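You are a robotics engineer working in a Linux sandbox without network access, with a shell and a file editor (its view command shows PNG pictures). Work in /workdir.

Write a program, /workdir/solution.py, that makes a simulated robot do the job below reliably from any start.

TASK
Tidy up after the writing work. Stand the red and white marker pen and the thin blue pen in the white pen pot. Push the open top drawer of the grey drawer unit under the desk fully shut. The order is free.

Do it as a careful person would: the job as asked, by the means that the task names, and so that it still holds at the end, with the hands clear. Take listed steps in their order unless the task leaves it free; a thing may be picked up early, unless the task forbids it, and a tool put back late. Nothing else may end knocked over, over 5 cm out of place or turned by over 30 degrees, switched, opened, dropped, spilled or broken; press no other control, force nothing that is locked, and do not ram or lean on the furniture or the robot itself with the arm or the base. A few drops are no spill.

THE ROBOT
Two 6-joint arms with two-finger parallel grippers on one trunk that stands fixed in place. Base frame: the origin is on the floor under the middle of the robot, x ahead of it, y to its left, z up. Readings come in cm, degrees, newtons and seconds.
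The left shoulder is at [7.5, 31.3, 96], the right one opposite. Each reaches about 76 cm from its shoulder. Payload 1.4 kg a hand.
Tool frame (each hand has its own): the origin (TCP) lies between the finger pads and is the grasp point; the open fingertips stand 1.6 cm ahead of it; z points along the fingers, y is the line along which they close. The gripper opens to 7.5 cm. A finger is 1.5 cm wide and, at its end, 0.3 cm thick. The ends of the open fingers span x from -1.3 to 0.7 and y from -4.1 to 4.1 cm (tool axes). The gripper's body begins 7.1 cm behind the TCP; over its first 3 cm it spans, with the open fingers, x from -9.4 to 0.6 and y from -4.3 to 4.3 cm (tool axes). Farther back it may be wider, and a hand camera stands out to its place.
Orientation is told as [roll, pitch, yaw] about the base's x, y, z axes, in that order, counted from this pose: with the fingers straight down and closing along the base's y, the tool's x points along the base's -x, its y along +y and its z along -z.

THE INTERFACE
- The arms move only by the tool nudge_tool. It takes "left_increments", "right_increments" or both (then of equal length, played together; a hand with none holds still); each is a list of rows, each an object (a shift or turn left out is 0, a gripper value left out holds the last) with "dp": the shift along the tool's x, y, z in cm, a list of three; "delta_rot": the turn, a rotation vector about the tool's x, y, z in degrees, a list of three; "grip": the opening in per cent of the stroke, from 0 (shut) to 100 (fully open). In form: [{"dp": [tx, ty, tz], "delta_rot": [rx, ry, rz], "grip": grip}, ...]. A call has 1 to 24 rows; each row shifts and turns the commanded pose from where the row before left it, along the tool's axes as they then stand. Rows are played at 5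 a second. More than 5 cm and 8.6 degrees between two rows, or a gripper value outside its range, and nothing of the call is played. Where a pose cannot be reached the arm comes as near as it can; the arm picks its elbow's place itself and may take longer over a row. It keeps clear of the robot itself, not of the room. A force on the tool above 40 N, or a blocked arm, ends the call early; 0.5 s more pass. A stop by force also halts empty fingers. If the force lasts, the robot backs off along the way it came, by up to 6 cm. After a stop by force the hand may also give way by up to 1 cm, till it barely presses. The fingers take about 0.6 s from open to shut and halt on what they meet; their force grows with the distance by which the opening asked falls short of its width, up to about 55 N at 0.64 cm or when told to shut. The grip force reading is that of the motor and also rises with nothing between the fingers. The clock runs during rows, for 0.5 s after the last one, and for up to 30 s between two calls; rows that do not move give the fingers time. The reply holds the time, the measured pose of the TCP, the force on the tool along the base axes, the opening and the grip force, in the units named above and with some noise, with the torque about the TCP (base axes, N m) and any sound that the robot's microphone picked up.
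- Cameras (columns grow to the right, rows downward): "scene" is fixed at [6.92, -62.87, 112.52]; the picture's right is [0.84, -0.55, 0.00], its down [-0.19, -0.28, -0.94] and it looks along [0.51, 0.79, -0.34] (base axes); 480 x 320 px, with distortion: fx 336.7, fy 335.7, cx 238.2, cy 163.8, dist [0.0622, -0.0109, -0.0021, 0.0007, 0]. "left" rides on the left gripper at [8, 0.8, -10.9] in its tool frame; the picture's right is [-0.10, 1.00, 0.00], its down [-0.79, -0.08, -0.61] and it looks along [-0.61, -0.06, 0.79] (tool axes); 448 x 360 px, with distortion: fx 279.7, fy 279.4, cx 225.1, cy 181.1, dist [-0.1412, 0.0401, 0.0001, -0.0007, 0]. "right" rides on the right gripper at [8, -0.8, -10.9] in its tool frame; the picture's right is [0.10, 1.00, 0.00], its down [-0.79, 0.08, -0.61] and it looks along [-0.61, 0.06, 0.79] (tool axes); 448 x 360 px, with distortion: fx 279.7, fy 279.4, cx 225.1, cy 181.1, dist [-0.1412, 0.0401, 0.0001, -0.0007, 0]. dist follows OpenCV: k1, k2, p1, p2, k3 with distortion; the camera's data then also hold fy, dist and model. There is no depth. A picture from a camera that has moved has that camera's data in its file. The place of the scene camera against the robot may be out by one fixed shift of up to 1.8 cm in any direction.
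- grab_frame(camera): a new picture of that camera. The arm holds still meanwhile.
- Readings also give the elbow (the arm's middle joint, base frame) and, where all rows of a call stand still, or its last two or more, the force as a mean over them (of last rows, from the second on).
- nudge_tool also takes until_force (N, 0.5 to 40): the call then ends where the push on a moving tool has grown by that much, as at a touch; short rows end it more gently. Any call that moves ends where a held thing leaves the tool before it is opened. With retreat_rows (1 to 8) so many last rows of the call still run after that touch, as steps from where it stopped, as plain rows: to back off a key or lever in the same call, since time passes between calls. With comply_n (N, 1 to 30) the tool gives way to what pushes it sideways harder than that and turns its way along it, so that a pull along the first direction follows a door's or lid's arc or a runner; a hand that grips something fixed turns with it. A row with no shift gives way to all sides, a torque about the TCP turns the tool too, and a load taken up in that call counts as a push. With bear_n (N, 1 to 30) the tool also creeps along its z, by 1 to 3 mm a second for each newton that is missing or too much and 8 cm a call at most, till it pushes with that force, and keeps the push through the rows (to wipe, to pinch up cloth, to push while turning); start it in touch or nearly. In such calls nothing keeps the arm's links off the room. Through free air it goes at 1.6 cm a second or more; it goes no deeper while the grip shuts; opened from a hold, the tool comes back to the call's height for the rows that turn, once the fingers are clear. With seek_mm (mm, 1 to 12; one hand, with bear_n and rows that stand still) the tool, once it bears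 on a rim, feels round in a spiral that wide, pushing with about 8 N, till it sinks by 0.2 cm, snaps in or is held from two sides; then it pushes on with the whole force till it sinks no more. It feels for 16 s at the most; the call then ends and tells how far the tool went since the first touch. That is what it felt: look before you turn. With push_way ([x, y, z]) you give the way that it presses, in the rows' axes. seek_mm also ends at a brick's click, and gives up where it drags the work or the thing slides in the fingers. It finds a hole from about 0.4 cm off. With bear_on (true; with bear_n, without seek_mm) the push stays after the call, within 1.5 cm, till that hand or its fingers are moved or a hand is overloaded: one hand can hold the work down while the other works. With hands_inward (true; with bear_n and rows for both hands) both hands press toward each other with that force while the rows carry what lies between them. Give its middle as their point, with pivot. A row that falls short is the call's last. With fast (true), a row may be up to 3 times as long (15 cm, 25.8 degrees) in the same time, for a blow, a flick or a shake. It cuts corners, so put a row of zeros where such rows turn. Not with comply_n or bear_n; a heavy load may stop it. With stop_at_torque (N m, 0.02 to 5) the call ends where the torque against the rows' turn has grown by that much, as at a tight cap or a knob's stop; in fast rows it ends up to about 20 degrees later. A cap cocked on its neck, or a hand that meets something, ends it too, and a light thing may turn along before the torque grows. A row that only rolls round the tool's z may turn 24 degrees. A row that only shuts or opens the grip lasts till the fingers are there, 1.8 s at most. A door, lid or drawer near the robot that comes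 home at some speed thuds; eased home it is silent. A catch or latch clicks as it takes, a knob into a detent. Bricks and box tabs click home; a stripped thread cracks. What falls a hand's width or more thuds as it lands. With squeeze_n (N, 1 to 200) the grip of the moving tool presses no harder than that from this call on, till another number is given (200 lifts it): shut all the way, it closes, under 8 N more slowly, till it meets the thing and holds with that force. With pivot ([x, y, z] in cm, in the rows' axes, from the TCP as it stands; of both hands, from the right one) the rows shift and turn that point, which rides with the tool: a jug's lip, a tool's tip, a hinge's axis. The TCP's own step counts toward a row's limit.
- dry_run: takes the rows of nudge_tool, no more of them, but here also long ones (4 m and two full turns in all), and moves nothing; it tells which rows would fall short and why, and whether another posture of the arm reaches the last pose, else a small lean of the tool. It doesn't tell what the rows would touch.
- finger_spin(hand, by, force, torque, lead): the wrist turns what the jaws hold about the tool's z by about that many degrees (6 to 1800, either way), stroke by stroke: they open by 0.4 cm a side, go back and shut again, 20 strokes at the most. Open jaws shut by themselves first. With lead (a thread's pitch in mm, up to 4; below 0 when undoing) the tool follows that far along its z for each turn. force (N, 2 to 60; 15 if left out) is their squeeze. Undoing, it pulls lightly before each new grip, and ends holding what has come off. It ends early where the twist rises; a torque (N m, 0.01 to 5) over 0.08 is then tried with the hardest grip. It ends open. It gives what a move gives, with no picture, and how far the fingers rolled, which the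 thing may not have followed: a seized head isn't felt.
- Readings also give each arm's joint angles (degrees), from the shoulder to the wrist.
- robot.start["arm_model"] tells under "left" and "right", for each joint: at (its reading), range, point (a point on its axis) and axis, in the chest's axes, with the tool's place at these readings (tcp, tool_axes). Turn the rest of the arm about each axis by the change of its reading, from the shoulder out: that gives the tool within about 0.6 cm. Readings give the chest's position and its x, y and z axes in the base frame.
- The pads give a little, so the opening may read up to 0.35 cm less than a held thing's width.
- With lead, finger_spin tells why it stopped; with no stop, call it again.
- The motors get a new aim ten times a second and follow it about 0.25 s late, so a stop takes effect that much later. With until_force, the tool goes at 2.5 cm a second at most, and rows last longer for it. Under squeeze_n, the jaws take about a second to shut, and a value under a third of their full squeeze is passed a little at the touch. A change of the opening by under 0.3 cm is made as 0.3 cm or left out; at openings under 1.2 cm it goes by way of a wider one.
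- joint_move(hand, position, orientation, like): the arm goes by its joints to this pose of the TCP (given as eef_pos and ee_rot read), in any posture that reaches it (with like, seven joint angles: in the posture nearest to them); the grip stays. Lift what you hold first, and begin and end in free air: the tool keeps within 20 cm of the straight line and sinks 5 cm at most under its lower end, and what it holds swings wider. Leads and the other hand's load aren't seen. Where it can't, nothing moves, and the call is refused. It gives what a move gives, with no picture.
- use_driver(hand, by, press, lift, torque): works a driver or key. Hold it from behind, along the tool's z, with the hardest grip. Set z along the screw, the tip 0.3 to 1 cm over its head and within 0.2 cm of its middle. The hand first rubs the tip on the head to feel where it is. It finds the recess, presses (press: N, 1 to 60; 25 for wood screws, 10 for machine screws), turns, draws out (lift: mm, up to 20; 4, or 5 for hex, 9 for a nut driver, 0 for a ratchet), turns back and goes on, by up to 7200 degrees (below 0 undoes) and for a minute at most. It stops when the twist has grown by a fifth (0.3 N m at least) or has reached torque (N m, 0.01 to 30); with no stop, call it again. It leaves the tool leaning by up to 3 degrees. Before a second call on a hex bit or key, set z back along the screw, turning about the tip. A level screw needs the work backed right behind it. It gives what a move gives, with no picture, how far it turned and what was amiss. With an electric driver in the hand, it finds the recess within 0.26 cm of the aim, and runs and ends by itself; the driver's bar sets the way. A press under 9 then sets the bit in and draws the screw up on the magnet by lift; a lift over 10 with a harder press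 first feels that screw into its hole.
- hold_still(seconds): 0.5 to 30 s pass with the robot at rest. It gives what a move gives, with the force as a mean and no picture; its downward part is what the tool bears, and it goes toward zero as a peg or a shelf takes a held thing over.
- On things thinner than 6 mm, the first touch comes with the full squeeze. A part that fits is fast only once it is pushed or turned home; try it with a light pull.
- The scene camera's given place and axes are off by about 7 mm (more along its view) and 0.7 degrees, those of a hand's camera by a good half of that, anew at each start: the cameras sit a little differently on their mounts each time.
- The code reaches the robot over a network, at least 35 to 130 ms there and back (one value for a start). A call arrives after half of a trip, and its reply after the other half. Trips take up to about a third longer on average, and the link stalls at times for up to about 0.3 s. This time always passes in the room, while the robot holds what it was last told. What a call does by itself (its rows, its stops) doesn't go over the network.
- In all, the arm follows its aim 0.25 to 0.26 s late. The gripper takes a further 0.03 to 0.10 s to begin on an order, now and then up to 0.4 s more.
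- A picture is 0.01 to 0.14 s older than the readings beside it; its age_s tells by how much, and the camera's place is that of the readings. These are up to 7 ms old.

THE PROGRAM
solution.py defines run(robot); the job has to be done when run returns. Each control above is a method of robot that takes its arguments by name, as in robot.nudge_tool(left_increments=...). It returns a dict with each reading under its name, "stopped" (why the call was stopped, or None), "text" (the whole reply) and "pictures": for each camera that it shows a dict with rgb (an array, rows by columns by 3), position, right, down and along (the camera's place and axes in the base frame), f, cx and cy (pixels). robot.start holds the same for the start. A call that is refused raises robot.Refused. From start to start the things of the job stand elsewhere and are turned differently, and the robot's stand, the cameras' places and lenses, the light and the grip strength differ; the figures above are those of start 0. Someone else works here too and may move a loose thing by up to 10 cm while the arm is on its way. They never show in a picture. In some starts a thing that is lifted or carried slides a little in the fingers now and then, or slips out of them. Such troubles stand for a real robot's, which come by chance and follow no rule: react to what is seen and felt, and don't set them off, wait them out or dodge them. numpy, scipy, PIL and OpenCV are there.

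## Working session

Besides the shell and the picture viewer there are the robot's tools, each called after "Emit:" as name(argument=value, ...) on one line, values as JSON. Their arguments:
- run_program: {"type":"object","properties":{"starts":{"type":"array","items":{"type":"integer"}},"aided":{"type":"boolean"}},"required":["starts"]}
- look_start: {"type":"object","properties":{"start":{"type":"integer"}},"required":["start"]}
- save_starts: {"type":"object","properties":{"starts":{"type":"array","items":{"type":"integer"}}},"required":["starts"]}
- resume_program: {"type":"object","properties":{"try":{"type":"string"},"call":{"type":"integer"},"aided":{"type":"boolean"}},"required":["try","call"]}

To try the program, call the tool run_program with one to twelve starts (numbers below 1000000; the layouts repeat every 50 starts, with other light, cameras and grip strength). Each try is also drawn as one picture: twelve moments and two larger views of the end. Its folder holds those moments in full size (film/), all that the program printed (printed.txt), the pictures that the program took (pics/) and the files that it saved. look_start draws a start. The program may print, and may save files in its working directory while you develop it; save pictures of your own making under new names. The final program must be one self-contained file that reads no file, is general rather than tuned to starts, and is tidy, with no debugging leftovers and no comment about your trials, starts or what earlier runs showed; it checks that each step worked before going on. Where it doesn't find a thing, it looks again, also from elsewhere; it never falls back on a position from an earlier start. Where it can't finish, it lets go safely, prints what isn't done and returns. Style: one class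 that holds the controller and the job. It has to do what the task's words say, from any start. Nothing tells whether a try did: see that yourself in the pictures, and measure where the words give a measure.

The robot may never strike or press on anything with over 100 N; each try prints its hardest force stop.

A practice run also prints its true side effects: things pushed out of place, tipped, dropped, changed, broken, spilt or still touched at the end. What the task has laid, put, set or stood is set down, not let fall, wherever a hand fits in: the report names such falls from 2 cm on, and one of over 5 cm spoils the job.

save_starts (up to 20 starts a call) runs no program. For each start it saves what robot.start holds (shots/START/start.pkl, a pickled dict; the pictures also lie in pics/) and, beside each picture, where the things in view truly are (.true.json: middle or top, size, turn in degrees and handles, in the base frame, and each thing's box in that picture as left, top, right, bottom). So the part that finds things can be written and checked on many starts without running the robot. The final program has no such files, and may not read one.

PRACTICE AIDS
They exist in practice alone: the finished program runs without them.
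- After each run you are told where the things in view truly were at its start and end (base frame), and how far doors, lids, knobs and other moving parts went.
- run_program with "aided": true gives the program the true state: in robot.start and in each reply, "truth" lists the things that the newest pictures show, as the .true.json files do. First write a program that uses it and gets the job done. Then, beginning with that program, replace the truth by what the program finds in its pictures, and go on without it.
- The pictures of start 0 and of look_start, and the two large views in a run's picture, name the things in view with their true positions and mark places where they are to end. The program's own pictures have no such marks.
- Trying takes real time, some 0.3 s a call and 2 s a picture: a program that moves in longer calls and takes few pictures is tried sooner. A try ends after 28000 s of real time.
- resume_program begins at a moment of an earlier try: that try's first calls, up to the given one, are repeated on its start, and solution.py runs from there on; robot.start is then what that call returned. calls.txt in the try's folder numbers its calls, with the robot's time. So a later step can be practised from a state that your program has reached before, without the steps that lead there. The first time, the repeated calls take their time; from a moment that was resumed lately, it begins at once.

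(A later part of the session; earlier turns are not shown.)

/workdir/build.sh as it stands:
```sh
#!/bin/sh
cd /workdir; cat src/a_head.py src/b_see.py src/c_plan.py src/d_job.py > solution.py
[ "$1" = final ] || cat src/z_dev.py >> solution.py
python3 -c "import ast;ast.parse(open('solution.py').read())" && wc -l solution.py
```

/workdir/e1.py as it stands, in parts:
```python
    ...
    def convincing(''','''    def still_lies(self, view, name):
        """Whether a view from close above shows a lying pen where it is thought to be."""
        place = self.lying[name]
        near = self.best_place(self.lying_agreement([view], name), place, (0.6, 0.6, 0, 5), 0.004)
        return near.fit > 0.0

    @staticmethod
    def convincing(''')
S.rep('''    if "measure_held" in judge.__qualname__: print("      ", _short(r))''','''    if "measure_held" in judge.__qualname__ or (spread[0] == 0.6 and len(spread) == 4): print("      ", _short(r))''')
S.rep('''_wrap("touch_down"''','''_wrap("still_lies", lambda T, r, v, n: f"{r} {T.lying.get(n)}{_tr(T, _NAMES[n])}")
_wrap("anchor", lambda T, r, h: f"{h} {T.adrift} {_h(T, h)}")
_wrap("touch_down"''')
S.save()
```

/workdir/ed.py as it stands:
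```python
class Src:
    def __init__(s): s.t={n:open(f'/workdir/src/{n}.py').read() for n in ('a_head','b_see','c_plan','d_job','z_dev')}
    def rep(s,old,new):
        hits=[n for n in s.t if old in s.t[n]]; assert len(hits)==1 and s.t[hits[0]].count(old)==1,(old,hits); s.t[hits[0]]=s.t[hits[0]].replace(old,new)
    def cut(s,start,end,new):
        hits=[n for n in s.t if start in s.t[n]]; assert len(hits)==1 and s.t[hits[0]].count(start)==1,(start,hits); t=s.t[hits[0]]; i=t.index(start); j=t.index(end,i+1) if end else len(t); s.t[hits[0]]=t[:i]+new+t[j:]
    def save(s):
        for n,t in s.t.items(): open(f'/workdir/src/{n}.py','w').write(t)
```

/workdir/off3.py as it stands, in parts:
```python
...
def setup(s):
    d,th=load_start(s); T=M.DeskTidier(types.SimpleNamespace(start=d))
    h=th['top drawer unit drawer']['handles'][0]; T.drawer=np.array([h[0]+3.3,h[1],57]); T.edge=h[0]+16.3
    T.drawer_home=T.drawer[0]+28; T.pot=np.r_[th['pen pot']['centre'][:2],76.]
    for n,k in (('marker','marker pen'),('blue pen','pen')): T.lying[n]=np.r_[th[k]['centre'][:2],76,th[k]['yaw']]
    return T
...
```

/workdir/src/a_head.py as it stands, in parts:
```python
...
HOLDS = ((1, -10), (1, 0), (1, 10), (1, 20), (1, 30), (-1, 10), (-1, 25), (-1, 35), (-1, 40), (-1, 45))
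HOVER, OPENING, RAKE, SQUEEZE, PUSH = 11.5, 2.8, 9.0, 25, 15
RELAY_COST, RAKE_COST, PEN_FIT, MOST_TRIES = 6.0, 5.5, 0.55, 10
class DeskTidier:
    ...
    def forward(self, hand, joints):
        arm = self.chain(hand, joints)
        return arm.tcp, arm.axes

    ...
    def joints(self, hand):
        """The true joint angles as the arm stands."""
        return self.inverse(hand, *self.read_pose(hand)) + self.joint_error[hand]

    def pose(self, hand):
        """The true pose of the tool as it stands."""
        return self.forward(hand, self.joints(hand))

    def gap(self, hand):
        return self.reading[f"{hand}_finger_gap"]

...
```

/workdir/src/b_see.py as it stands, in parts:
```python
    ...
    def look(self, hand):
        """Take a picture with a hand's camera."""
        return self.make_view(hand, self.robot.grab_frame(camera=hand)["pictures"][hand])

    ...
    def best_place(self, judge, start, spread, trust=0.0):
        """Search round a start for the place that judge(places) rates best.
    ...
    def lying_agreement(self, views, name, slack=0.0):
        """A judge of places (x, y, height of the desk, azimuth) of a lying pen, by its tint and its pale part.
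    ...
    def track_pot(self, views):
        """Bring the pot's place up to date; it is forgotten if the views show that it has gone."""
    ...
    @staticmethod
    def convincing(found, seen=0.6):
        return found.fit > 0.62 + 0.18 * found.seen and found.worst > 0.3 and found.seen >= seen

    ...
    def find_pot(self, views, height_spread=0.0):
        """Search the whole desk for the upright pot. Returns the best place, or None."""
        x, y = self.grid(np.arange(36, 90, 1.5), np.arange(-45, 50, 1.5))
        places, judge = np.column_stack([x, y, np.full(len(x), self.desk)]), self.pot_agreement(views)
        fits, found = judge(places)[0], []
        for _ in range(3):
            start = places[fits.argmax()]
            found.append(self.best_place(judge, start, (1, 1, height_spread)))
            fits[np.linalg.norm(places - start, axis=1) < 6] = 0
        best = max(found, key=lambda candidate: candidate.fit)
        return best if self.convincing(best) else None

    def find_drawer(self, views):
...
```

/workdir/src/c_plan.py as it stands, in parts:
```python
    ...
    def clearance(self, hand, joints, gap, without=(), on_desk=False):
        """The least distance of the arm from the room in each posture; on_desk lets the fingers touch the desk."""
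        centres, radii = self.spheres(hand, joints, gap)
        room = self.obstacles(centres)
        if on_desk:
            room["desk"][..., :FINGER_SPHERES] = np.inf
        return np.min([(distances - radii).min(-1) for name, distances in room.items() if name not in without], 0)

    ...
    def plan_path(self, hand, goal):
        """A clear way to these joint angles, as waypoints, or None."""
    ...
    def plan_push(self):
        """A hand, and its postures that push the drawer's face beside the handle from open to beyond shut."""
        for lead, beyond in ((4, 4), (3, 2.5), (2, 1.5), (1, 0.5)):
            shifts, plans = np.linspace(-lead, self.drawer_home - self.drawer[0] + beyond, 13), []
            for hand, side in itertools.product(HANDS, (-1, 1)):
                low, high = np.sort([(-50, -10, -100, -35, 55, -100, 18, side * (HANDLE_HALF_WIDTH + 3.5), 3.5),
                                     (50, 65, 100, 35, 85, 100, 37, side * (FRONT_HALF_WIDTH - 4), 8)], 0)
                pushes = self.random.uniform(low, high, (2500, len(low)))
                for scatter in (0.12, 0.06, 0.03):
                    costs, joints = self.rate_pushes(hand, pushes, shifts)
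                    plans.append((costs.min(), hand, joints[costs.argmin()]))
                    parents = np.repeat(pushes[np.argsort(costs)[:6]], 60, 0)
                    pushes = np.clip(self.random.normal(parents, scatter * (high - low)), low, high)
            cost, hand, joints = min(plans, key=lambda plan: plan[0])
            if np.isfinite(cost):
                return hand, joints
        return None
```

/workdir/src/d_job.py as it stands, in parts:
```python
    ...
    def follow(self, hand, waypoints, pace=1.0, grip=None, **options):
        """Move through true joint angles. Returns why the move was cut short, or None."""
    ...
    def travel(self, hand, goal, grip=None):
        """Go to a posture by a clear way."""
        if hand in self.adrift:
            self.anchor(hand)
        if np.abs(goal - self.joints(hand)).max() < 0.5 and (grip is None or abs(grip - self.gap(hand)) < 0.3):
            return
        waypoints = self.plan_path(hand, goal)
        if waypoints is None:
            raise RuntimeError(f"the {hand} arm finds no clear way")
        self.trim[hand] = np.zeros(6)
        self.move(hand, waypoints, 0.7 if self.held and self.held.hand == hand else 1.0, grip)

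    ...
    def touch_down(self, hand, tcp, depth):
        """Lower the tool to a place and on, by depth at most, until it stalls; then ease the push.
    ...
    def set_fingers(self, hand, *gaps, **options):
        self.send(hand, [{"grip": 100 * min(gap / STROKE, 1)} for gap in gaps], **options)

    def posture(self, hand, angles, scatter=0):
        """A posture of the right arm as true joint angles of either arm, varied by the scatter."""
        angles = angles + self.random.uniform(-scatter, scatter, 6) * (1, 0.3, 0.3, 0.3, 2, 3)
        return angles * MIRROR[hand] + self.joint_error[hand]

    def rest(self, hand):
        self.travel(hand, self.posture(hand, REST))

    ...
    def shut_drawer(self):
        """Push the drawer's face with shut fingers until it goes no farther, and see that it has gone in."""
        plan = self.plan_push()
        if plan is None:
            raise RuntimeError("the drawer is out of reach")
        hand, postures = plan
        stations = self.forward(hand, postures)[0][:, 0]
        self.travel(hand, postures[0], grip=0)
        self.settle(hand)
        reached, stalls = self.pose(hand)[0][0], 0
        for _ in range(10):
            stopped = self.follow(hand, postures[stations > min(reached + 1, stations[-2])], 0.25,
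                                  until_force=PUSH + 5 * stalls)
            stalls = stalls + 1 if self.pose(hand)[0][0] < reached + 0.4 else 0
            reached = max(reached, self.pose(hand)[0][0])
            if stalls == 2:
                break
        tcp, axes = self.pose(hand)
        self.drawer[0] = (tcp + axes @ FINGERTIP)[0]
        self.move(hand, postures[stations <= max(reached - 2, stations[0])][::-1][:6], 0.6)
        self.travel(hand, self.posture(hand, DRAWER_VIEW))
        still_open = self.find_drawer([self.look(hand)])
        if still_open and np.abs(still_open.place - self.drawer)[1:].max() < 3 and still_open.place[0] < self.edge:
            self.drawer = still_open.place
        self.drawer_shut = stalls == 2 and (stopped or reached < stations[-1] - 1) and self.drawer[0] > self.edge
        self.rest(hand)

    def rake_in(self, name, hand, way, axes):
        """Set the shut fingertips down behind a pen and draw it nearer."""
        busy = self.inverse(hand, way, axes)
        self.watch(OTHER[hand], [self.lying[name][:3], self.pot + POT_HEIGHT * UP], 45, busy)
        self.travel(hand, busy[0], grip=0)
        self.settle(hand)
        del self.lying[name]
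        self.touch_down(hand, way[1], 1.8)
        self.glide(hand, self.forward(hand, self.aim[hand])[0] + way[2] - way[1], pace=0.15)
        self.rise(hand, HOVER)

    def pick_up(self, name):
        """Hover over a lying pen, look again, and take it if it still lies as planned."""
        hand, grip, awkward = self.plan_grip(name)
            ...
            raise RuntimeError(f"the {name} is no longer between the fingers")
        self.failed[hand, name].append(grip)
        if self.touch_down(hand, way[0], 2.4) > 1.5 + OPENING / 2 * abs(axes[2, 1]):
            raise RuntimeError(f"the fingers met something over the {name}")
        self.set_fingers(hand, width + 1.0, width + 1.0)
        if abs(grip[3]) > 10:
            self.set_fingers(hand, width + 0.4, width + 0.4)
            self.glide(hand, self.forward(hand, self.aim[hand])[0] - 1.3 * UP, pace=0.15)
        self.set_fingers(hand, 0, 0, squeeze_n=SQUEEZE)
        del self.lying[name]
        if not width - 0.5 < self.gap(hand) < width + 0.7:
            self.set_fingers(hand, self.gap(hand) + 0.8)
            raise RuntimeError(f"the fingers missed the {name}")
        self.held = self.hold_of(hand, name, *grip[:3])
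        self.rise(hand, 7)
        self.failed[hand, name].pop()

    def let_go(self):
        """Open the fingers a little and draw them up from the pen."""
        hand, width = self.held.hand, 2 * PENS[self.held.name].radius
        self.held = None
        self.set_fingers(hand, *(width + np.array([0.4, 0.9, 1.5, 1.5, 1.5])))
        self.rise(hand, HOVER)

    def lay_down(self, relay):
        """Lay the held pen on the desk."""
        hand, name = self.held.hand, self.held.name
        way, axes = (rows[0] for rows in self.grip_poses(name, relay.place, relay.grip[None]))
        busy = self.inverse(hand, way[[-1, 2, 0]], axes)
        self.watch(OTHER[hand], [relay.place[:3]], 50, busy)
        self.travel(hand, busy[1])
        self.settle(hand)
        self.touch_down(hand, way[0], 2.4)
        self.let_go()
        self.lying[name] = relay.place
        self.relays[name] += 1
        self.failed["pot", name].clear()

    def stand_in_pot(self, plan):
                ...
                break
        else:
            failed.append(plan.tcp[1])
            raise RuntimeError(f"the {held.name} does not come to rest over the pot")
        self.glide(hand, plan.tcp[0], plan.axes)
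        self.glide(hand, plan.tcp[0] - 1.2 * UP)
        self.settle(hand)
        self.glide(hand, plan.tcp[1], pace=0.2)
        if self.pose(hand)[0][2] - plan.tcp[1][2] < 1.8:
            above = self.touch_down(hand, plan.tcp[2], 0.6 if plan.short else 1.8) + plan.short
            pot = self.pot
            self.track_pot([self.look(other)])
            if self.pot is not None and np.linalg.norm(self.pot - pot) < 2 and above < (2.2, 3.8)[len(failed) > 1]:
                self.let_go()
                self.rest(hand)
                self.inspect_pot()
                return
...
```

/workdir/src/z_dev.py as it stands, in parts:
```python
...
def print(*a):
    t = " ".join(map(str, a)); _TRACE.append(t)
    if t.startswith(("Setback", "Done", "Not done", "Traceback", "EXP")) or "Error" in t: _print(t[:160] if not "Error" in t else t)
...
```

```bash
cd /workdir; cat > e2.py <<'EOF'
from ed import Src
S=Src()
S.rep('''        return found.fit > 0.62 + 0.18 * found.seen and found.worst > 0.3 and found.seen >= seen''',
'''        return found.fit > 0.62 + 0.18 * found.seen + 0.05 * (found.worst < 0.3) and found.seen >= 0.6''')
S.rep('def convincing(found, seen=0.6):','def convincing(found):')
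S.rep('''        place = self.lying[name]
        near = self.best_place(self.lying_agreement([view], name), place, (0.6, 0.6, 0, 5), 0.004)
        return near.fit > 0.0
''','''        place = self.lying[name]
        near = self.best_place(self.lying_agreement([view], name), place, (0.6, 0.6, 0, 5), 0.004)
        return near.fit > 0.28 and np.linalg.norm(near.place[:2] - place[:2]) < 1.5

    def pot_stays(self, view):
        """Whether a view shows the pot where it was last seen."""
        before = self.pot
        self.track_pot([view])
        return self.pot is not None and np.linalg.norm(self.pot - before) < 2
''')
S.rep('HOVER, OPENING, RAKE, SQUEEZE, PUSH = 11.5, 2.8, 9.0, 25, 15','HOVER, OPENING, RAKE = 11.5, 2.8, 9.0\nSOFT_GRIP, FIRM_GRIP, PUSH = 25, 45, 12')
S.rep('''        self.set_fingers(hand, 0, 0, squeeze_n=SQUEEZE)
        del self.lying[name]
        if not width - 0.5 < self.gap(hand) < width + 0.7:
            self.set_fingers(hand, self.gap(hand) + 0.8)
            raise RuntimeError(f"the fingers missed the {name}")
''','''        del self.lying[name]
        for squeeze in (SOFT_GRIP, FIRM_GRIP):
            self.set_fingers(hand, 0, 0, squeeze_n=squeeze)
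            if not width - 0.5 < self.gap(hand) < width + 0.7:
                self.set_fingers(hand, self.gap(hand) + 0.8)
                raise RuntimeError(f"the fingers missed the {name}")
''')
S.cut('''        if self.pose(hand)[0][2] - plan.tcp[1][2] < 1.8:''','''                self.let_go()
                self.rest(hand)''','''        if self.pose(hand)[0][2] - plan.tcp[1][2] < 1.8 and self.pot_stays(self.look(other)):
            above = self.touch_down(hand, plan.tcp[2], 0.6 if plan.short else 1.8) + plan.short
            if self.pot_stays(self.look(other)) and above < (2.2, 3.8)[len(failed) > 1]:
''')
S.rep('''        reached, stalls = self.pose(hand)[0][0], 0
        for _ in range(10):
            stopped = self.follow(hand, postures[stations > min(reached + 1, stations[-2])], 0.25,
                                  until_force=PUSH + 5 * stalls)
''','''        self.follow(hand, postures[stations < max(self.drawer_home - 3, stations[0] + 0.1)], 0.25, until_force=PUSH + 5)
        reached, stalls = self.pose(hand)[0][0], 0
        for _ in range(10):
            stopped = self.follow(hand, postures[stations > min(reached + 1, stations[-2])], 0.07,
                                  until_force=PUSH + 6 * stalls)
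''')
S.rep('''            cost, hand, joints = min(plans, key=lambda plan: plan[0])
            if np.isfinite(cost):
                return hand, joints
        return None''','''            for cost, hand, joints in sorted(plans, key=lambda plan: plan[0])[:5]:
                if np.isfinite(cost) and self.plan_path(hand, joints[0]) is not None:
                    return hand, joints
        return None''')
S.rep('''        waypoints = self.plan_path(hand, goal)
        if waypoints is None:
            raise RuntimeError(f"the {hand} arm finds no clear way")
''','''        for _ in range(3):
            waypoints = self.plan_path(hand, goal)
            if waypoints is not None:
                break
        else:
            raise RuntimeError(f"the {hand} arm finds no clear way")
''')
S.save()
EOF
python3 e2.py && ./build.sh; cat t8.py; cat off3.py | head -40
```

```text
1530 solution.py
from off3 import *
rg=np.random.default_rng(1); out=[]
for s in range(40):
  for dx in (-2.5,2):
    T=setup(s); d=np.r_[dx,rg.uniform(-1.5,1.5),rg.uniform(-1,1)]; T.drawer+=d; T.edge+=dx; T.desk+=d[2]; t=time.time(); p=T.plan_push()
    if p is None: print(s,dx,'NONE',T.drawer); continue
    h,j=p; ce,r=T.spheres(h,j,0); sh=(lambda p,R:(p+R@M.FINGERTIP)[:,0]-T.drawer[0])(*T.forward(h,j)); dd=T.drawer_distance(ce-np.outer(np.maximum(sh,0),(1,0,0))[:,None])-r
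    out.append((s,T.drawer[0],T.clearance(h,j,0,without=['drawer']).min(),dd[:,16:].min(),dd[:,6:16].min(),T.joint_margin(h,j).min(),time.time()-t,sh[0],sh[-1]))
out=np.array(out); print(np.percentile(out,[0,10,50,100],axis=0)); print(out[np.argsort(out[:,2])[:6]])
import sys,time,types,numpy as np
from util import load_start
np.set_printoptions(precision=1,suppress=True,linewidth=200)
src=''.join(open(f'src/{n}.py').read() for n in ('a_head','b_see','c_plan','d_job')); M=types.ModuleType('m'); exec(compile(src,'all','exec'),M.__dict__)
def setup(s):
    d,th=load_start(s); T=M.DeskTidier(types.SimpleNamespace(start=d))
    h=th['top drawer unit drawer']['handles'][0]; T.drawer=np.array([h[0]+3.3,h[1],57]); T.edge=h[0]+16.3
    T.drawer_home=T.drawer[0]+28; T.pot=np.r_[th['pen pot']['centre'][:2],76.]
    for n,k in (('marker','marker pen'),('blue pen','pen')): T.lying[n]=np.r_[th[k]['centre'][:2],76,th[k]['yaw']]
    return T
if __name__=='__main__':
  for s in map(int,sys.argv[1:] or range(40)):
    T=setup(s); t=time.time()
    for n in M.PENS:
        on=T.insertion_costs(n); p=T.plan_grip(n)
        if not np.isfinite(p[2]): print(s,n,'NO GRIP'); continue
        h,g,_=p; gc=T.rate_grips(h,n,T.lying[n],g[None])[0]; T.held=T.hold_of(h,n,*g[:3]); place=T.lying.pop(n)
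        ins=T.plan_insertion(T.held,T.plan_entries(n)); o=f'{s:2d} {n:8s} {h:5s} {g} gc {gc:.1f} ins {ins.cost:.1f} lean {np.degrees(np.arccos(-(ins.axes@T.held.way)[2])):.0f} short {ins.short} best {min(on.values()):.1f}'
        if ins.cost>M.RELAY_COST:
            T.pose=lambda h:(place[:3],None); r=T.plan_relay(); del T.pose; o+=f' RELAY {r.cost:.1f} {r.place} {r.grip}' if r else ' NO RELAY'
        print(o,f'{time.time()-t:.1f}s'); T.held=None
        if n=='marker':
            up=-(ins.axes@M.DeskTidier.hold_of(h,n,*g[:3]).way); pl=np.zeros(5); pl[4]=1
            if s%2: pl[:2]=-1.0*T.level(np.array(s*47.))[:2]; pl[2:4]=3*T.level(np.array(s*47.))[:2]
            m,d=T.standing_axes(n,pl[None]); T.standing[n]=(m[0],d[0])
```

```bash
cd /workdir; cat > t9.py <<'EOF'
from off3 import *
rg=np.random.default_rng(1); out=[]
seen={}
for s in range(40):
  T=setup(s); key=tuple(np.round(T.drawer[:2]))
  if key in seen: continue
  seen[key]=s
  for dx in (-2,0,1.5):
    T=setup(s); d=np.r_[dx,rg.uniform(-1.5,1.5),rg.uniform(-1,1)]; T.drawer+=d; T.edge+=dx; T.desk+=d[2]; T.drawer_home+=dx; t=time.time()
    J={h:T.posture(h,M.REST) for h in M.HANDS}; T.joints=lambda h:J[h]; T.gap=lambda h:0
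    p=T.plan_push()
    if p is None: print(s,dx,'NONE',T.drawer); continue
    h,j=p; ok=[T.plan_path(h,j[0]) is not None for _ in range(4)]
    J[h]=j[6].copy(); x0=T.drawer[0]; T.drawer[0]=T.drawer_home; back=[T.plan_path(h,T.posture(h,M.DRAWER_VIEW)) is not None for _ in range(2)]; T.drawer[0]=x0
    sh=(lambda p,R:(p+R@M.FINGERTIP)[:,0]-T.drawer[0])(*T.forward(h,j))
    print(s,T.drawer,h,sum(ok),sum(back),f'clear {T.clearance(h,j,0,without=["drawer"]).min():.1f} lead {sh[0]:.1f} {time.time()-t:.1f}s',j[0])
EOF
python3 t9.py
```

```text
0 [28.5 -1.  57.9] right 4 2 clear 3.2 lead -4.0 5.9s [ 43.5  69.8 124.9 -11.    2.8 -63.4]
0 [30.5 -2.1 57.9] right 4 2 clear 3.3 lead -4.0 4.6s [ 41.3  73.7 129.1 -31.4  -3.8 -39.1]
0 [32.  -1.6 56.8] right 4 2 clear 3.2 lead -4.0 4.2s [ 39.5  73.6 128.8 -32.7  -5.7 -39.8]
2 [33.5 -0.  56.8] left 4 2 clear 2.6 lead -4.0 4.0s [ -29.4   82.8  135.2  -59.     7.7 -102.1]
2 [35.5 -0.9 56.1] right 4 2 clear 1.1 lead -4.0 2.6s [ 38.2  82.9 132.  -63.4 -22.9  63.1]
2 [37.  -0.2 57.1] right 4 2 clear 0.8 lead -4.0 2.6s [ 34.6  71.8 118.3 -12.6 -25.2  93.8]
4 [28.5  3.5 57.6] right 4 2 clear 3.0 lead -4.0 5.4s [ 50.3  71.5 118.1 -14.9  -0.5 -17.3]
4 [30.5  3.4 56.9] left 4 2 clear 2.4 lead -4.0 5.1s [-42.   77.1 129.7 -34.7  15.1  26.5]
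4 [32.   2.9 56.8] right 4 2 clear 2.6 lead -4.0 3.3s [ 41.4  74.6 131.2 -33.6 -19.9 110.7]
10 [28.5 -6.9 56.5] right 4 2 clear 3.0 lead -4.0 4.7s [ 36.4  74.1 130.2 -25.7  -0.8 -46.7]
10 [30.5 -5.2 56.6] right 4 2 clear 3.0 lead -4.0 6.5s [ 31.2  77.3 132.2 -39.6  -0.2 -40.7]
10 [32. -6. 58.] right 4 2 clear 3.9 lead -4.0 4.4s [ 31.   74.2 131.4 -33.3  -5.  -48.3]
11 [23.5  0.4 57.4] left 4 2 clear 1.2 lead -4.0 17.2s [-50.3  73.5 125.3 -16.   -3.2  27.1]
11 [25.5 -0.9 56.6] right 4 2 clear 1.9 lead -4.0 7.7s [ 47.9  73.3 122.3 -11.1   3.7 -41.5]
11 [27.  -2.  57.9] right 4 2 clear 2.8 lead -4.0 5.9s [ 45.9  69.6 127.4 -15.4   1.4 -46.7]
15 [33.5  4.  56.2] left 4 2 clear 2.6 lead -4.0 3.2s [-39.2  79.7 128.4 -41.7  17.7  34.5]
15 [35.5  4.4 57.6] left 4 2 clear 2.7 lead -4.0 3.8s [-38.   77.9 129.3 -42.1  18.2  50.6]
15 [37.   4.3 57.8] left 4 2 clear 2.4 lead -4.0 2.8s [-36.9  80.5 131.5 -53.7  18.1  60.5]
29 [23.5 -7.4 57.1] right 4 1 clear 0.8 lead -4.0 10.7s [ 41.9  74.7 136.6 -25.3   3.6 -69.3]
29 [25.5 -6.1 56.1] right 4 2 clear 2.0 lead -4.0 7.8s [ 43.   75.7 131.  -23.9   2.1 -57.7]
29 [27.  -5.6 57.7] right 4 2 clear 2.5 lead -4.0 5.5s [ 39.7  70.6 130.2 -18.    2.8 -53. ]
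32 [33.5 -5.7 56.5] right 4 2 clear 2.9 lead -4.0 2.8s [ 32.6  79.5 132.3 -45.9  -6.5 -61. ]
32 [35.5 -5.  57. ] right 4 2 clear 2.6 lead -4.0 2.5s [ 23.8  82.8 136.5 -61.8 -22.1  81.2]
32 [37.  -6.  57.5] right 4 2 clear 1.9 lead -4.0 2.5s [ 19.8  85.9 136.6 -71.1  -9.4  96.9]
34 [ 28.5 -12.1  57.6] right 4 2 clear 2.6 lead -4.0 11.8s [-13.2  80.9 139.8 -49.1   5.6  52.8]
34 [ 30.5 -10.5  57.6] right 4 2 clear 3.4 lead -4.0 5.8s [ 22.5  76.7 137.2 -43.2  -0.2 -55.6]
34 [ 32.  -11.9  57.6] right 4 2 clear 3.9 lead -4.0 4.2s [ 16.9  76.8 135.5 -40.9  -3.  -62.2]
```

Emit:
run_program(starts=[5,6,7,8,9,10,11,12], aided=true)

```text
start 5: the program ran to its end; ended at 268 s after 132 calls; force stops 0; side effects: none; picture: runs/015_start5/film.png
truly, at the start (base frame, cm): marker pen middle [61.7, 22.4, 76.9], turned 36.0 degrees; pen pot middle [52.2, 8.0, 80.9], turned -166.0 degrees; pen middle [63.6, -4.8, 76.5], turned 163.0 degrees; top drawer unit drawer middle [51.3, -1.0, 50.3], slid to 28.0 (shut 0.0, open 45.5); bench video light middle [36.0, -64.6, 99.7], turned -36.0 degrees; memory stick cap middle [73.9, 20.3, 76.5], turned -85.0 degrees; memory stick cap middle [73.9, 15.8, 76.5], turned -85.0 degrees; memory stick middle [76.2, 20.5, 76.5], turned -85.0 degrees; memory stick middle [76.2, 16.0, 76.5], turned -85.0 degrees; water bottle middle [81.0, -22.0, 86.6], turned -90.0 degrees; lid middle [81.0, -22.0, 97.0], turned -90.0 degrees; cd case middle [82.0, 32.0, 76.5], turned -91.0 degrees; cd case lid middle [82.7, 32.0, 76.9], turned to -0.0 degrees (shut 0.0, open 175.0)
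truly, at the end (base frame, cm): marker pen middle [53.9, 8.4, 83.0], turned -1.0 degrees; pen pot middle [52.3, 8.0, 80.9], turned -166.0 degrees; pen middle [52.2, 7.4, 83.5], turned 68.0 degrees; top drawer unit drawer middle [79.3, -1.0, 50.3], slid to -0.0 (shut 0.0, open 45.5); bench video light middle [36.0, -64.6, 99.7], turned -36.0 degrees; memory stick cap middle [73.9, 20.3, 76.5], turned -85.0 degrees; lid middle [81.0, -22.0, 97.0], turned -90.0 degrees
truly, parts that move: top drawer unit drawer slides from 0 (shut) to 455 (open) mm: 280 at the start, -0 to 280 on the way, -0 at the end; cd case lid turns from 0 (shut) to 175 (open) degrees: -0 at the start, -0 to -0 on the way, -0 at the end; cd case lid turns from 0 (shut) to 175 (open) degrees: -0 at the start, -0 to -0 on the way, -0 at the end; cd case lid turns from 0 (shut) to 175 (open) degrees: -0 at the start, -0 to -0 on the way, -0 at the end; cd stop button slides from 0 (shut) to 2 (open) mm: -0 at the start, -0 to -0 on the way, -0 at the end; cd play button slides from 0 (shut) to 2 (open) mm: -0 at the start, -0 to -0 on the way, -0 at the end
Setback: the marker is no longer between the fingers.
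Done: both pens stand in the pot, the drawer is shut.

start 6: the program ran to its end; ended at 231 s after 120 calls; force stops 0; side effects: none; picture: runs/015_start6/film.png
truly, at the start (base frame, cm): marker pen middle [50.9, 30.0, 76.9], turned 84.0 degrees; pen pot middle [56.6, 11.5, 80.9], turned 28.0 degrees; pen middle [59.7, -4.5, 76.5], turned -101.0 degrees; top drawer unit drawer middle [51.3, 4.0, 50.3], slid to 28.0 (shut 0.0, open 45.5); bench video light middle [36.0, -59.6, 99.7], turned -36.0 degrees; memory stick cap middle [73.9, 25.3, 76.5], turned -85.0 degrees; memory stick cap middle [73.9, 20.8, 76.5], turned -85.0 degrees; memory stick middle [76.2, 25.5, 76.5], turned -85.0 degrees; memory stick middle [76.2, 21.0, 76.5], turned -85.0 degrees; mug middle [78.0, 10.0, 80.7], turned -70.0 degrees; water bottle middle [81.0, -17.0, 86.6], turned -90.0 degrees; cd case middle [82.0, 37.0, 76.5], turned -91.0 degrees; lid middle [81.0, -17.0, 97.0], turned -90.0 degrees
truly, at the end (base frame, cm): marker pen middle [58.1, 11.3, 82.9], turned -2.0 degrees; pen pot middle [56.6, 11.5, 80.9], turned 28.0 degrees; pen middle [55.0, 9.7, 83.2], turned -169.0 degrees; top drawer unit drawer middle [79.3, 4.0, 50.3], slid to -0.0 (shut 0.0, open 45.5); memory stick cap middle [73.9, 25.3, 76.5], turned -85.0 degrees; memory stick cap middle [73.9, 20.8, 76.5], turned -85.0 degrees
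truly, parts that move: top drawer unit drawer slides from 0 (shut) to 455 (open) mm: 280 at the start, -0 to 280 on the way, -0 at the end; middle drawer unit drawer slides from 0 (shut) to 455 (open) mm: 0 at the start, 0 to 0 on the way, 0 at the end; cd case lid turns from 0 (shut) to 175 (open) degrees: -0 at the start, -0 to -0 on the way, -0 at the end; cd case lid turns from 0 (shut) to 175 (open) degrees: -0 at the start, -0 to -0 on the way, -0 at the end; cd case lid turns from 0 (shut) to 175 (open) degrees: -0 at the start, -0 to -0 on the way, -0 at the end; cd stop button slides from 0 (shut) to 2 (open) mm: -0 at the start, -0 to -0 on the way, -0 at the end
Done: both pens stand in the pot, the drawer is shut.

start 7: the program ran to its end; ended at 237 s after 116 calls; force stops 0; side effects: none; picture: runs/015_start7/film.png
truly, at the start (base frame, cm): marker pen middle [53.5, 13.3, 76.9], turned -5.0 degrees; pen pot middle [56.4, 5.2, 80.9], turned -22.0 degrees; pen middle [63.7, -10.1, 76.5], turned 16.0 degrees; top drawer unit drawer middle [51.3, -1.0, 50.3], slid to 28.0 (shut 0.0, open 45.5); bench video light middle [36.0, -64.6, 99.7], turned -36.0 degrees; memory stick cap middle [73.9, 20.3, 76.5], turned -85.0 degrees; memory stick cap middle [73.9, 15.8, 76.5], turned -85.0 degrees; memory stick middle [76.2, 20.5, 76.5], turned -85.0 degrees; memory stick middle [76.2, 16.0, 76.5], turned -85.0 degrees; water bottle middle [81.0, -22.0, 86.6], turned -90.0 degrees; lid middle [81.0, -22.0, 97.0], turned -90.0 degrees; cd case middle [82.0, 32.0, 76.5], turned -91.0 degrees; cd case lid middle [82.7, 32.0, 76.9], turned to -0.0 degrees (shut 0.0, open 175.0)
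truly, at the end (base frame, cm): marker pen middle [57.1, 5.0, 83.2], turned -155.0 degrees; pen pot middle [56.4, 5.2, 80.9], turned -22.0 degrees; pen middle [55.8, 4.4, 82.3], turned 115.0 degrees; top drawer unit drawer middle [79.3, -1.0, 50.3], slid to -0.0 (shut 0.0, open 45.5); bench video light middle [36.0, -64.6, 99.7], turned -36.0 degrees; lid middle [81.0, -22.0, 97.0], turned -90.0 degrees; memory stick cap middle [73.9, 20.3, 76.5], turned -85.0 degrees
truly, parts that move: top drawer unit drawer slides from 0 (shut) to 455 (open) mm: 280 at the start, -0 to 280 on the way, -0 at the end; cd case lid turns from 0 (shut) to 175 (open) degrees: -0 at the start, -0 to -0 on the way, -0 at the end; middle drawer unit drawer slides from 0 (shut) to 455 (open) mm: 0 at the start, 0 to 0 on the way, 0 at the end
Done: both pens stand in the pot, the drawer is shut.

start 8: the program ran to its end; ended at 258 s after 122 calls; force stops 0; side effects: none; picture: runs/015_start8/film.png
truly, at the start (base frame, cm): marker pen middle [49.4, 36.1, 76.9], turned 172.0 degrees; pen pot middle [62.1, 20.7, 80.9], turned 106.0 degrees; pen middle [53.1, -13.8, 76.5], turned 107.0 degrees; top drawer unit drawer middle [51.3, 4.0, 50.3], slid to 28.0 (shut 0.0, open 45.5); bench video light middle [36.0, -59.6, 99.7], turned -36.0 degrees; memory stick cap middle [73.9, 25.3, 76.5], turned -85.0 degrees; memory stick cap middle [73.9, 20.8, 76.5], turned -85.0 degrees; memory stick middle [76.2, 25.5, 76.5], turned -85.0 degrees; memory stick middle [76.2, 21.0, 76.5], turned -85.0 degrees; mug middle [78.0, 10.0, 80.7], turned -70.0 degrees; water bottle middle [81.0, -17.0, 86.6], turned -90.0 degrees; cd case middle [82.0, 37.0, 76.5],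 turned -91.0 degrees; lid middle [81.0, -17.0, 97.0], turned -90.0 degrees
truly, at the end (base frame, cm): marker pen middle [64.1, 21.6, 83.1], turned 166.0 degrees; pen pot middle [62.2, 20.7, 80.9], turned 106.0 degrees; pen middle [62.5, 21.0, 83.5], turned 61.0 degrees; top drawer unit drawer middle [79.3, 4.0, 50.3], slid to -0.0 (shut 0.0, open 45.5); bench video light middle [36.0, -59.6, 99.7], turned -36.0 degrees; memory stick cap middle [73.9, 25.3, 76.5], turned -85.0 degrees; memory stick cap middle [73.9, 20.8, 76.5], turned -85.0 degrees
truly, parts that move: top drawer unit drawer slides from 0 (shut) to 455 (open) mm: 280 at the start, -0 to 280 on the way, -0 at the end; middle drawer unit drawer slides from 0 (shut) to 455 (open) mm: 0 at the start, 0 to 0 on the way, 0 at the end; cd case lid turns from 0 (shut) to 175 (open) degrees: -0 at the start, -0 to -0 on the way, -0 at the end; cd case lid turns from 0 (shut) to 175 (open) degrees: -0 at the start, -0 to -0 on the way, -0 at the end; cd case lid turns from 0 (shut) to 175 (open) degrees: -0 at the start, -0 to -0 on the way, -0 at the end; cd stop button slides from 0 (shut) to 2 (open) mm: -0 at the start, -0 to -0 on the way, -0 at the end
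Setback: the left arm finds no clear way.
Done: both pens stand in the pot, the drawer is shut.

start 9: the program ran to its end; ended at 239 s after 118 calls; force stops 0; side effects: none; picture: runs/015_start9/film.png
truly, at the start (base frame, cm): marker pen middle [50.6, 24.9, 76.9], turned 52.0 degrees; pen pot middle [59.0, 8.4, 80.9], turned -111.0 degrees; pen middle [55.7, -15.2, 76.5], turned -92.0 degrees; top drawer unit drawer middle [51.3, -1.0, 50.3], slid to 28.0 (shut 0.0, open 45.5); bench video light middle [36.0, -64.6, 99.7], turned -36.0 degrees; memory stick cap middle [73.9, 20.3, 76.5], turned -85.0 degrees; memory stick cap middle [73.9, 15.8, 76.5], turned -85.0 degrees; memory stick middle [76.2, 20.5, 76.5], turned -85.0 degrees; memory stick middle [76.2, 16.0, 76.5], turned -85.0 degrees; water bottle middle [81.0, -22.0, 86.6], turned -90.0 degrees; lid middle [81.0, -22.0, 97.0], turned -90.0 degrees; cd case middle [82.0, 32.0, 76.5], turned -91.0 degrees; cd case lid middle [82.7, 32.0, 76.9], turned to -0.0 degrees (shut 0.0, open 175.0)
truly, at the end (base frame, cm): marker pen middle [60.8, 8.8, 83.0], turned -6.0 degrees; pen pot middle [59.1, 8.4, 80.9], turned -111.0 degrees; pen middle [59.0, 9.1, 82.3], turned 60.0 degrees; top drawer unit drawer middle [79.3, -1.0, 50.3], slid to -0.0 (shut 0.0, open 45.5); bench video light middle [36.0, -64.6, 99.7], turned -36.0 degrees; memory stick cap middle [73.9, 20.3, 76.5], turned -85.0 degrees; lid middle [81.0, -22.0, 97.0], turned -90.0 degrees
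truly, parts that move: top drawer unit drawer slides from 0 (shut) to 455 (open) mm: 280 at the start, -0 to 280 on the way, -0 at the end; cd case lid turns from 0 (shut) to 175 (open) degrees: -0 at the start, -0 to -0 on the way, -0 at the end; cd case lid turns from 0 (shut) to 175 (open) degrees: -0 at the start, -0 to -0 on the way, -0 at the end; cd case lid turns from 0 (shut) to 175 (open) degrees: -0 at the start, -0 to -0 on the way, -0 at the end; cd stop button slides from 0 (shut) to 2 (open) mm: -0 at the start, -0 to -0 on the way, -0 at the end
Done: both pens stand in the pot, the drawer is shut.

start 10: the program ran to its end; ended at 324 s after 156 calls; force stops 0; side effects: none; picture: runs/015_start10/film.png
truly, at the start (base frame, cm): marker pen middle [57.3, 9.6, 76.9], turned 4.0 degrees; pen pot middle [55.6, -0.5, 80.9], turned -3.0 degrees; pen middle [53.8, -23.6, 76.5], turned -123.0 degrees; top drawer unit drawer middle [51.3, -6.0, 50.3], slid to 28.0 (shut 0.0, open 45.5); memory stick cap middle [73.9, 15.3, 76.5], turned -85.0 degrees; bench video light middle [36.0, -69.6, 99.7], turned -36.0 degrees; memory stick cap middle [73.9, 10.8, 76.5], turned -85.0 degrees; water bottle middle [81.0, -27.0, 86.6], turned -90.0 degrees; memory stick middle [76.2, 15.5, 76.5], turned -85.0 degrees; lid middle [81.0, -27.0, 97.0], turned -90.0 degrees; memory stick middle [76.2, 11.0, 76.5], turned -85.0 degrees; cd case middle [82.0, 27.0, 76.5], turned -91.0 degrees; cd case middle [78.5, 48.0, 76.5], turned -87.0 degrees; music disc middle [82.5, 27.0, 76.5], turned -91.0 degrees
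truly, at the end (base frame, cm): marker pen middle [55.3, -2.0, 82.9], turned 88.0 degrees; pen pot middle [55.6, -0.5, 80.9], turned -3.0 degrees; pen middle [55.0, 0.6, 82.4], turned 176.0 degrees; top drawer unit drawer middle [79.3, -6.0, 50.3], slid to -0.0 (shut 0.0, open 45.5); lid middle [81.0, -27.0, 97.0], turned -90.0 degrees
truly, parts that move: top drawer unit drawer slides from 0 (shut) to 455 (open) mm: 280 at the start, -0 to 280 on the way, -0 at the end; middle drawer unit drawer slides from 0 (shut) to 455 (open) mm: 0 at the start, 0 to 0 on the way, 0 at the end; cd case lid turns from 0 (shut) to 175 (open) degrees: -0 at the start, -0 to -0 on the way, -0 at the end; cd case lid turns from 0 (shut) to 175 (open) degrees: -0 at the start, -0 to -0 on the way, -0 at the end; cd stop button slides from 0 (shut) to 2 (open) mm: -0 at the start, -0 to -0 on the way, -0 at the end; cd play button slides from 0 (shut) to 2 (open) mm: -0 at the start, -0 to -0 on the way, -0 at the end; cd case lid turns from 0 (shut) to 175 (open) degrees: -0 at the start, -0 to -0 on the way, -0 at the end
Setback: the fingers missed the blue pen.
Done: both pens stand in the pot, the drawer is shut.

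start 11: the program ran to its end; ended at 266 s after 128 calls; force stops 0; side effects: none; picture: runs/015_start11/film.png
truly, at the start (base frame, cm): marker pen middle [46.4, 28.0, 76.9], turned 37.0 degrees; pen pot middle [59.9, 7.5, 80.9], turned 61.0 degrees; pen middle [54.0, -15.0, 76.5], turned -12.0 degrees; top drawer unit drawer middle [46.3, -1.0, 50.3], slid to 28.0 (shut 0.0, open 45.5); memory stick cap middle [68.9, 20.3, 76.5], turned -85.0 degrees; memory stick cap middle [68.9, 15.8, 76.5], turned -85.0 degrees; memory stick middle [71.2, 20.5, 76.5], turned -85.0 degrees; memory stick middle [71.2, 16.0, 76.5], turned -85.0 degrees; water bottle middle [76.0, -22.0, 86.6], turned -90.0 degrees; bench video light middle [31.0, -64.6, 99.7], turned -36.0 degrees; lid middle [76.0, -22.0, 97.0], turned -90.0 degrees; cd case middle [77.0, 32.0, 76.5], turned -91.0 degrees; cd case lid middle [77.7, 32.0, 76.9], turned to -0.0 degrees (shut 0.0, open 175.0); mug middle [73.0, 5.0, 80.7], turned -70.0 degrees; cd case middle [73.5, 53.0, 76.5], turned -87.0 degrees; cd case lid middle [74.2, 53.0, 76.9], turned to -0.0 degrees (shut 0.0, open 175.0)
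truly, at the end (base frame, cm): marker pen middle [61.3, 6.9, 82.9], turned -9.0 degrees; pen pot middle [60.0, 7.4, 80.9], turned 62.0 degrees; pen middle [59.0, 8.1, 82.3], turned 31.0 degrees; lid middle [76.0, -22.0, 97.0], turned -90.0 degrees; memory stick cap middle [68.9, 20.3, 76.5], turned -85.0 degrees; memory stick cap middle [68.9, 15.8, 76.5], turned -85.0 degrees; water bottle middle [76.0, -22.0, 86.6], turned -90.0 degrees; memory stick middle [71.2, 20.5, 76.5], turned -85.0 degrees; bench video light middle [31.0, -64.6, 99.7], turned -36.0 degrees; memory stick middle [71.2, 16.0, 76.5], turned -85.0 degrees
truly, parts that move: top drawer unit drawer slides from 0 (shut) to 455 (open) mm: 280 at the start, -0 to 280 on the way, -0 at the end; cd case lid turns from 0 (shut) to 175 (open) degrees: -0 at the start, -0 to -0 on the way, -0 at the end; cd case lid turns from 0 (shut) to 175 (open) degrees: -0 at the start, -0 to -0 on the way, -0 at the end; cd case lid turns from 0 (shut) to 175 (open) degrees: -0 at the start, -0 to -0 on the way, -0 at the end; cd stop button slides from 0 (shut) to 2 (open) mm: -0 at the start, -0 to -0 on the way, -0 at the end
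Done: both pens stand in the pot, the drawer is shut.

start 12: the program ran to its end; ended at 269 s after 130 calls; force stops 0; side effects: none; picture: runs/015_start12/film.png
truly, at the start (base frame, cm): marker pen middle [55.1, 29.3, 76.9], turned -26.0 degrees; pen pot middle [48.9, 13.2, 80.9], turned 57.0 degrees; pen middle [53.8, -1.5, 76.5], turned 176.0 degrees; top drawer unit drawer middle [51.3, -1.0, 50.3], slid to 28.0 (shut 0.0, open 45.5); bench video light middle [36.0, -64.6, 99.7], turned -36.0 degrees; memory stick cap middle [73.9, 20.3, 76.5], turned -85.0 degrees; memory stick cap middle [73.9, 15.8, 76.5], turned -85.0 degrees; memory stick middle [76.2, 20.5, 76.5], turned -85.0 degrees; memory stick middle [76.2, 16.0, 76.5], turned -85.0 degrees; water bottle middle [81.0, -22.0, 86.6], turned -90.0 degrees; lid middle [81.0, -22.0, 97.0], turned -90.0 degrees; cd case middle [82.0, 32.0, 76.5], turned -91.0 degrees; cd case lid middle [82.7, 32.0, 76.9], turned to -0.0 degrees (shut 0.0, open 175.0)
truly, at the end (base frame, cm): marker pen middle [50.0, 13.1, 82.5], turned -135.0 degrees; pen pot middle [49.1, 13.1, 80.9], turned 57.0 degrees; pen middle [47.1, 12.0, 83.1], turned -124.0 degrees; top drawer unit drawer middle [79.3, -1.0, 50.3], slid to -0.0 (shut 0.0, open 45.5); memory stick cap middle [73.9, 20.3, 76.5], turned -85.0 degrees; lid middle [81.0, -22.0, 97.0], turned -90.0 degrees
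truly, parts that move: top drawer unit drawer slides from 0 (shut) to 455 (open) mm: 280 at the start, -0 to 280 on the way, -0 at the end; cd case lid turns from 0 (shut) to 175 (open) degrees: -0 at the start, -0 to -0 on the way, -0 at the end; cd case lid turns from 0 (shut) to 175 (open) degrees: -0 at the start, -0 to -0 on the way, -0 at the end; cd case lid turns from 0 (shut) to 175 (open) degrees: -0 at the start, -0 to -0 on the way, -0 at the end; cd stop button slides from 0 (shut) to 2 (open) mm: -0 at the start, -0 to -0 on the way, -0 at the end; cd play button slides from 0 (shut) to 2 (open) mm: -0 at the start, -0 to -0 on the way, -0 at the end
Setback: the marker is no longer between the fingers.
Done: both pens stand in the pot, the drawer is shut.
```

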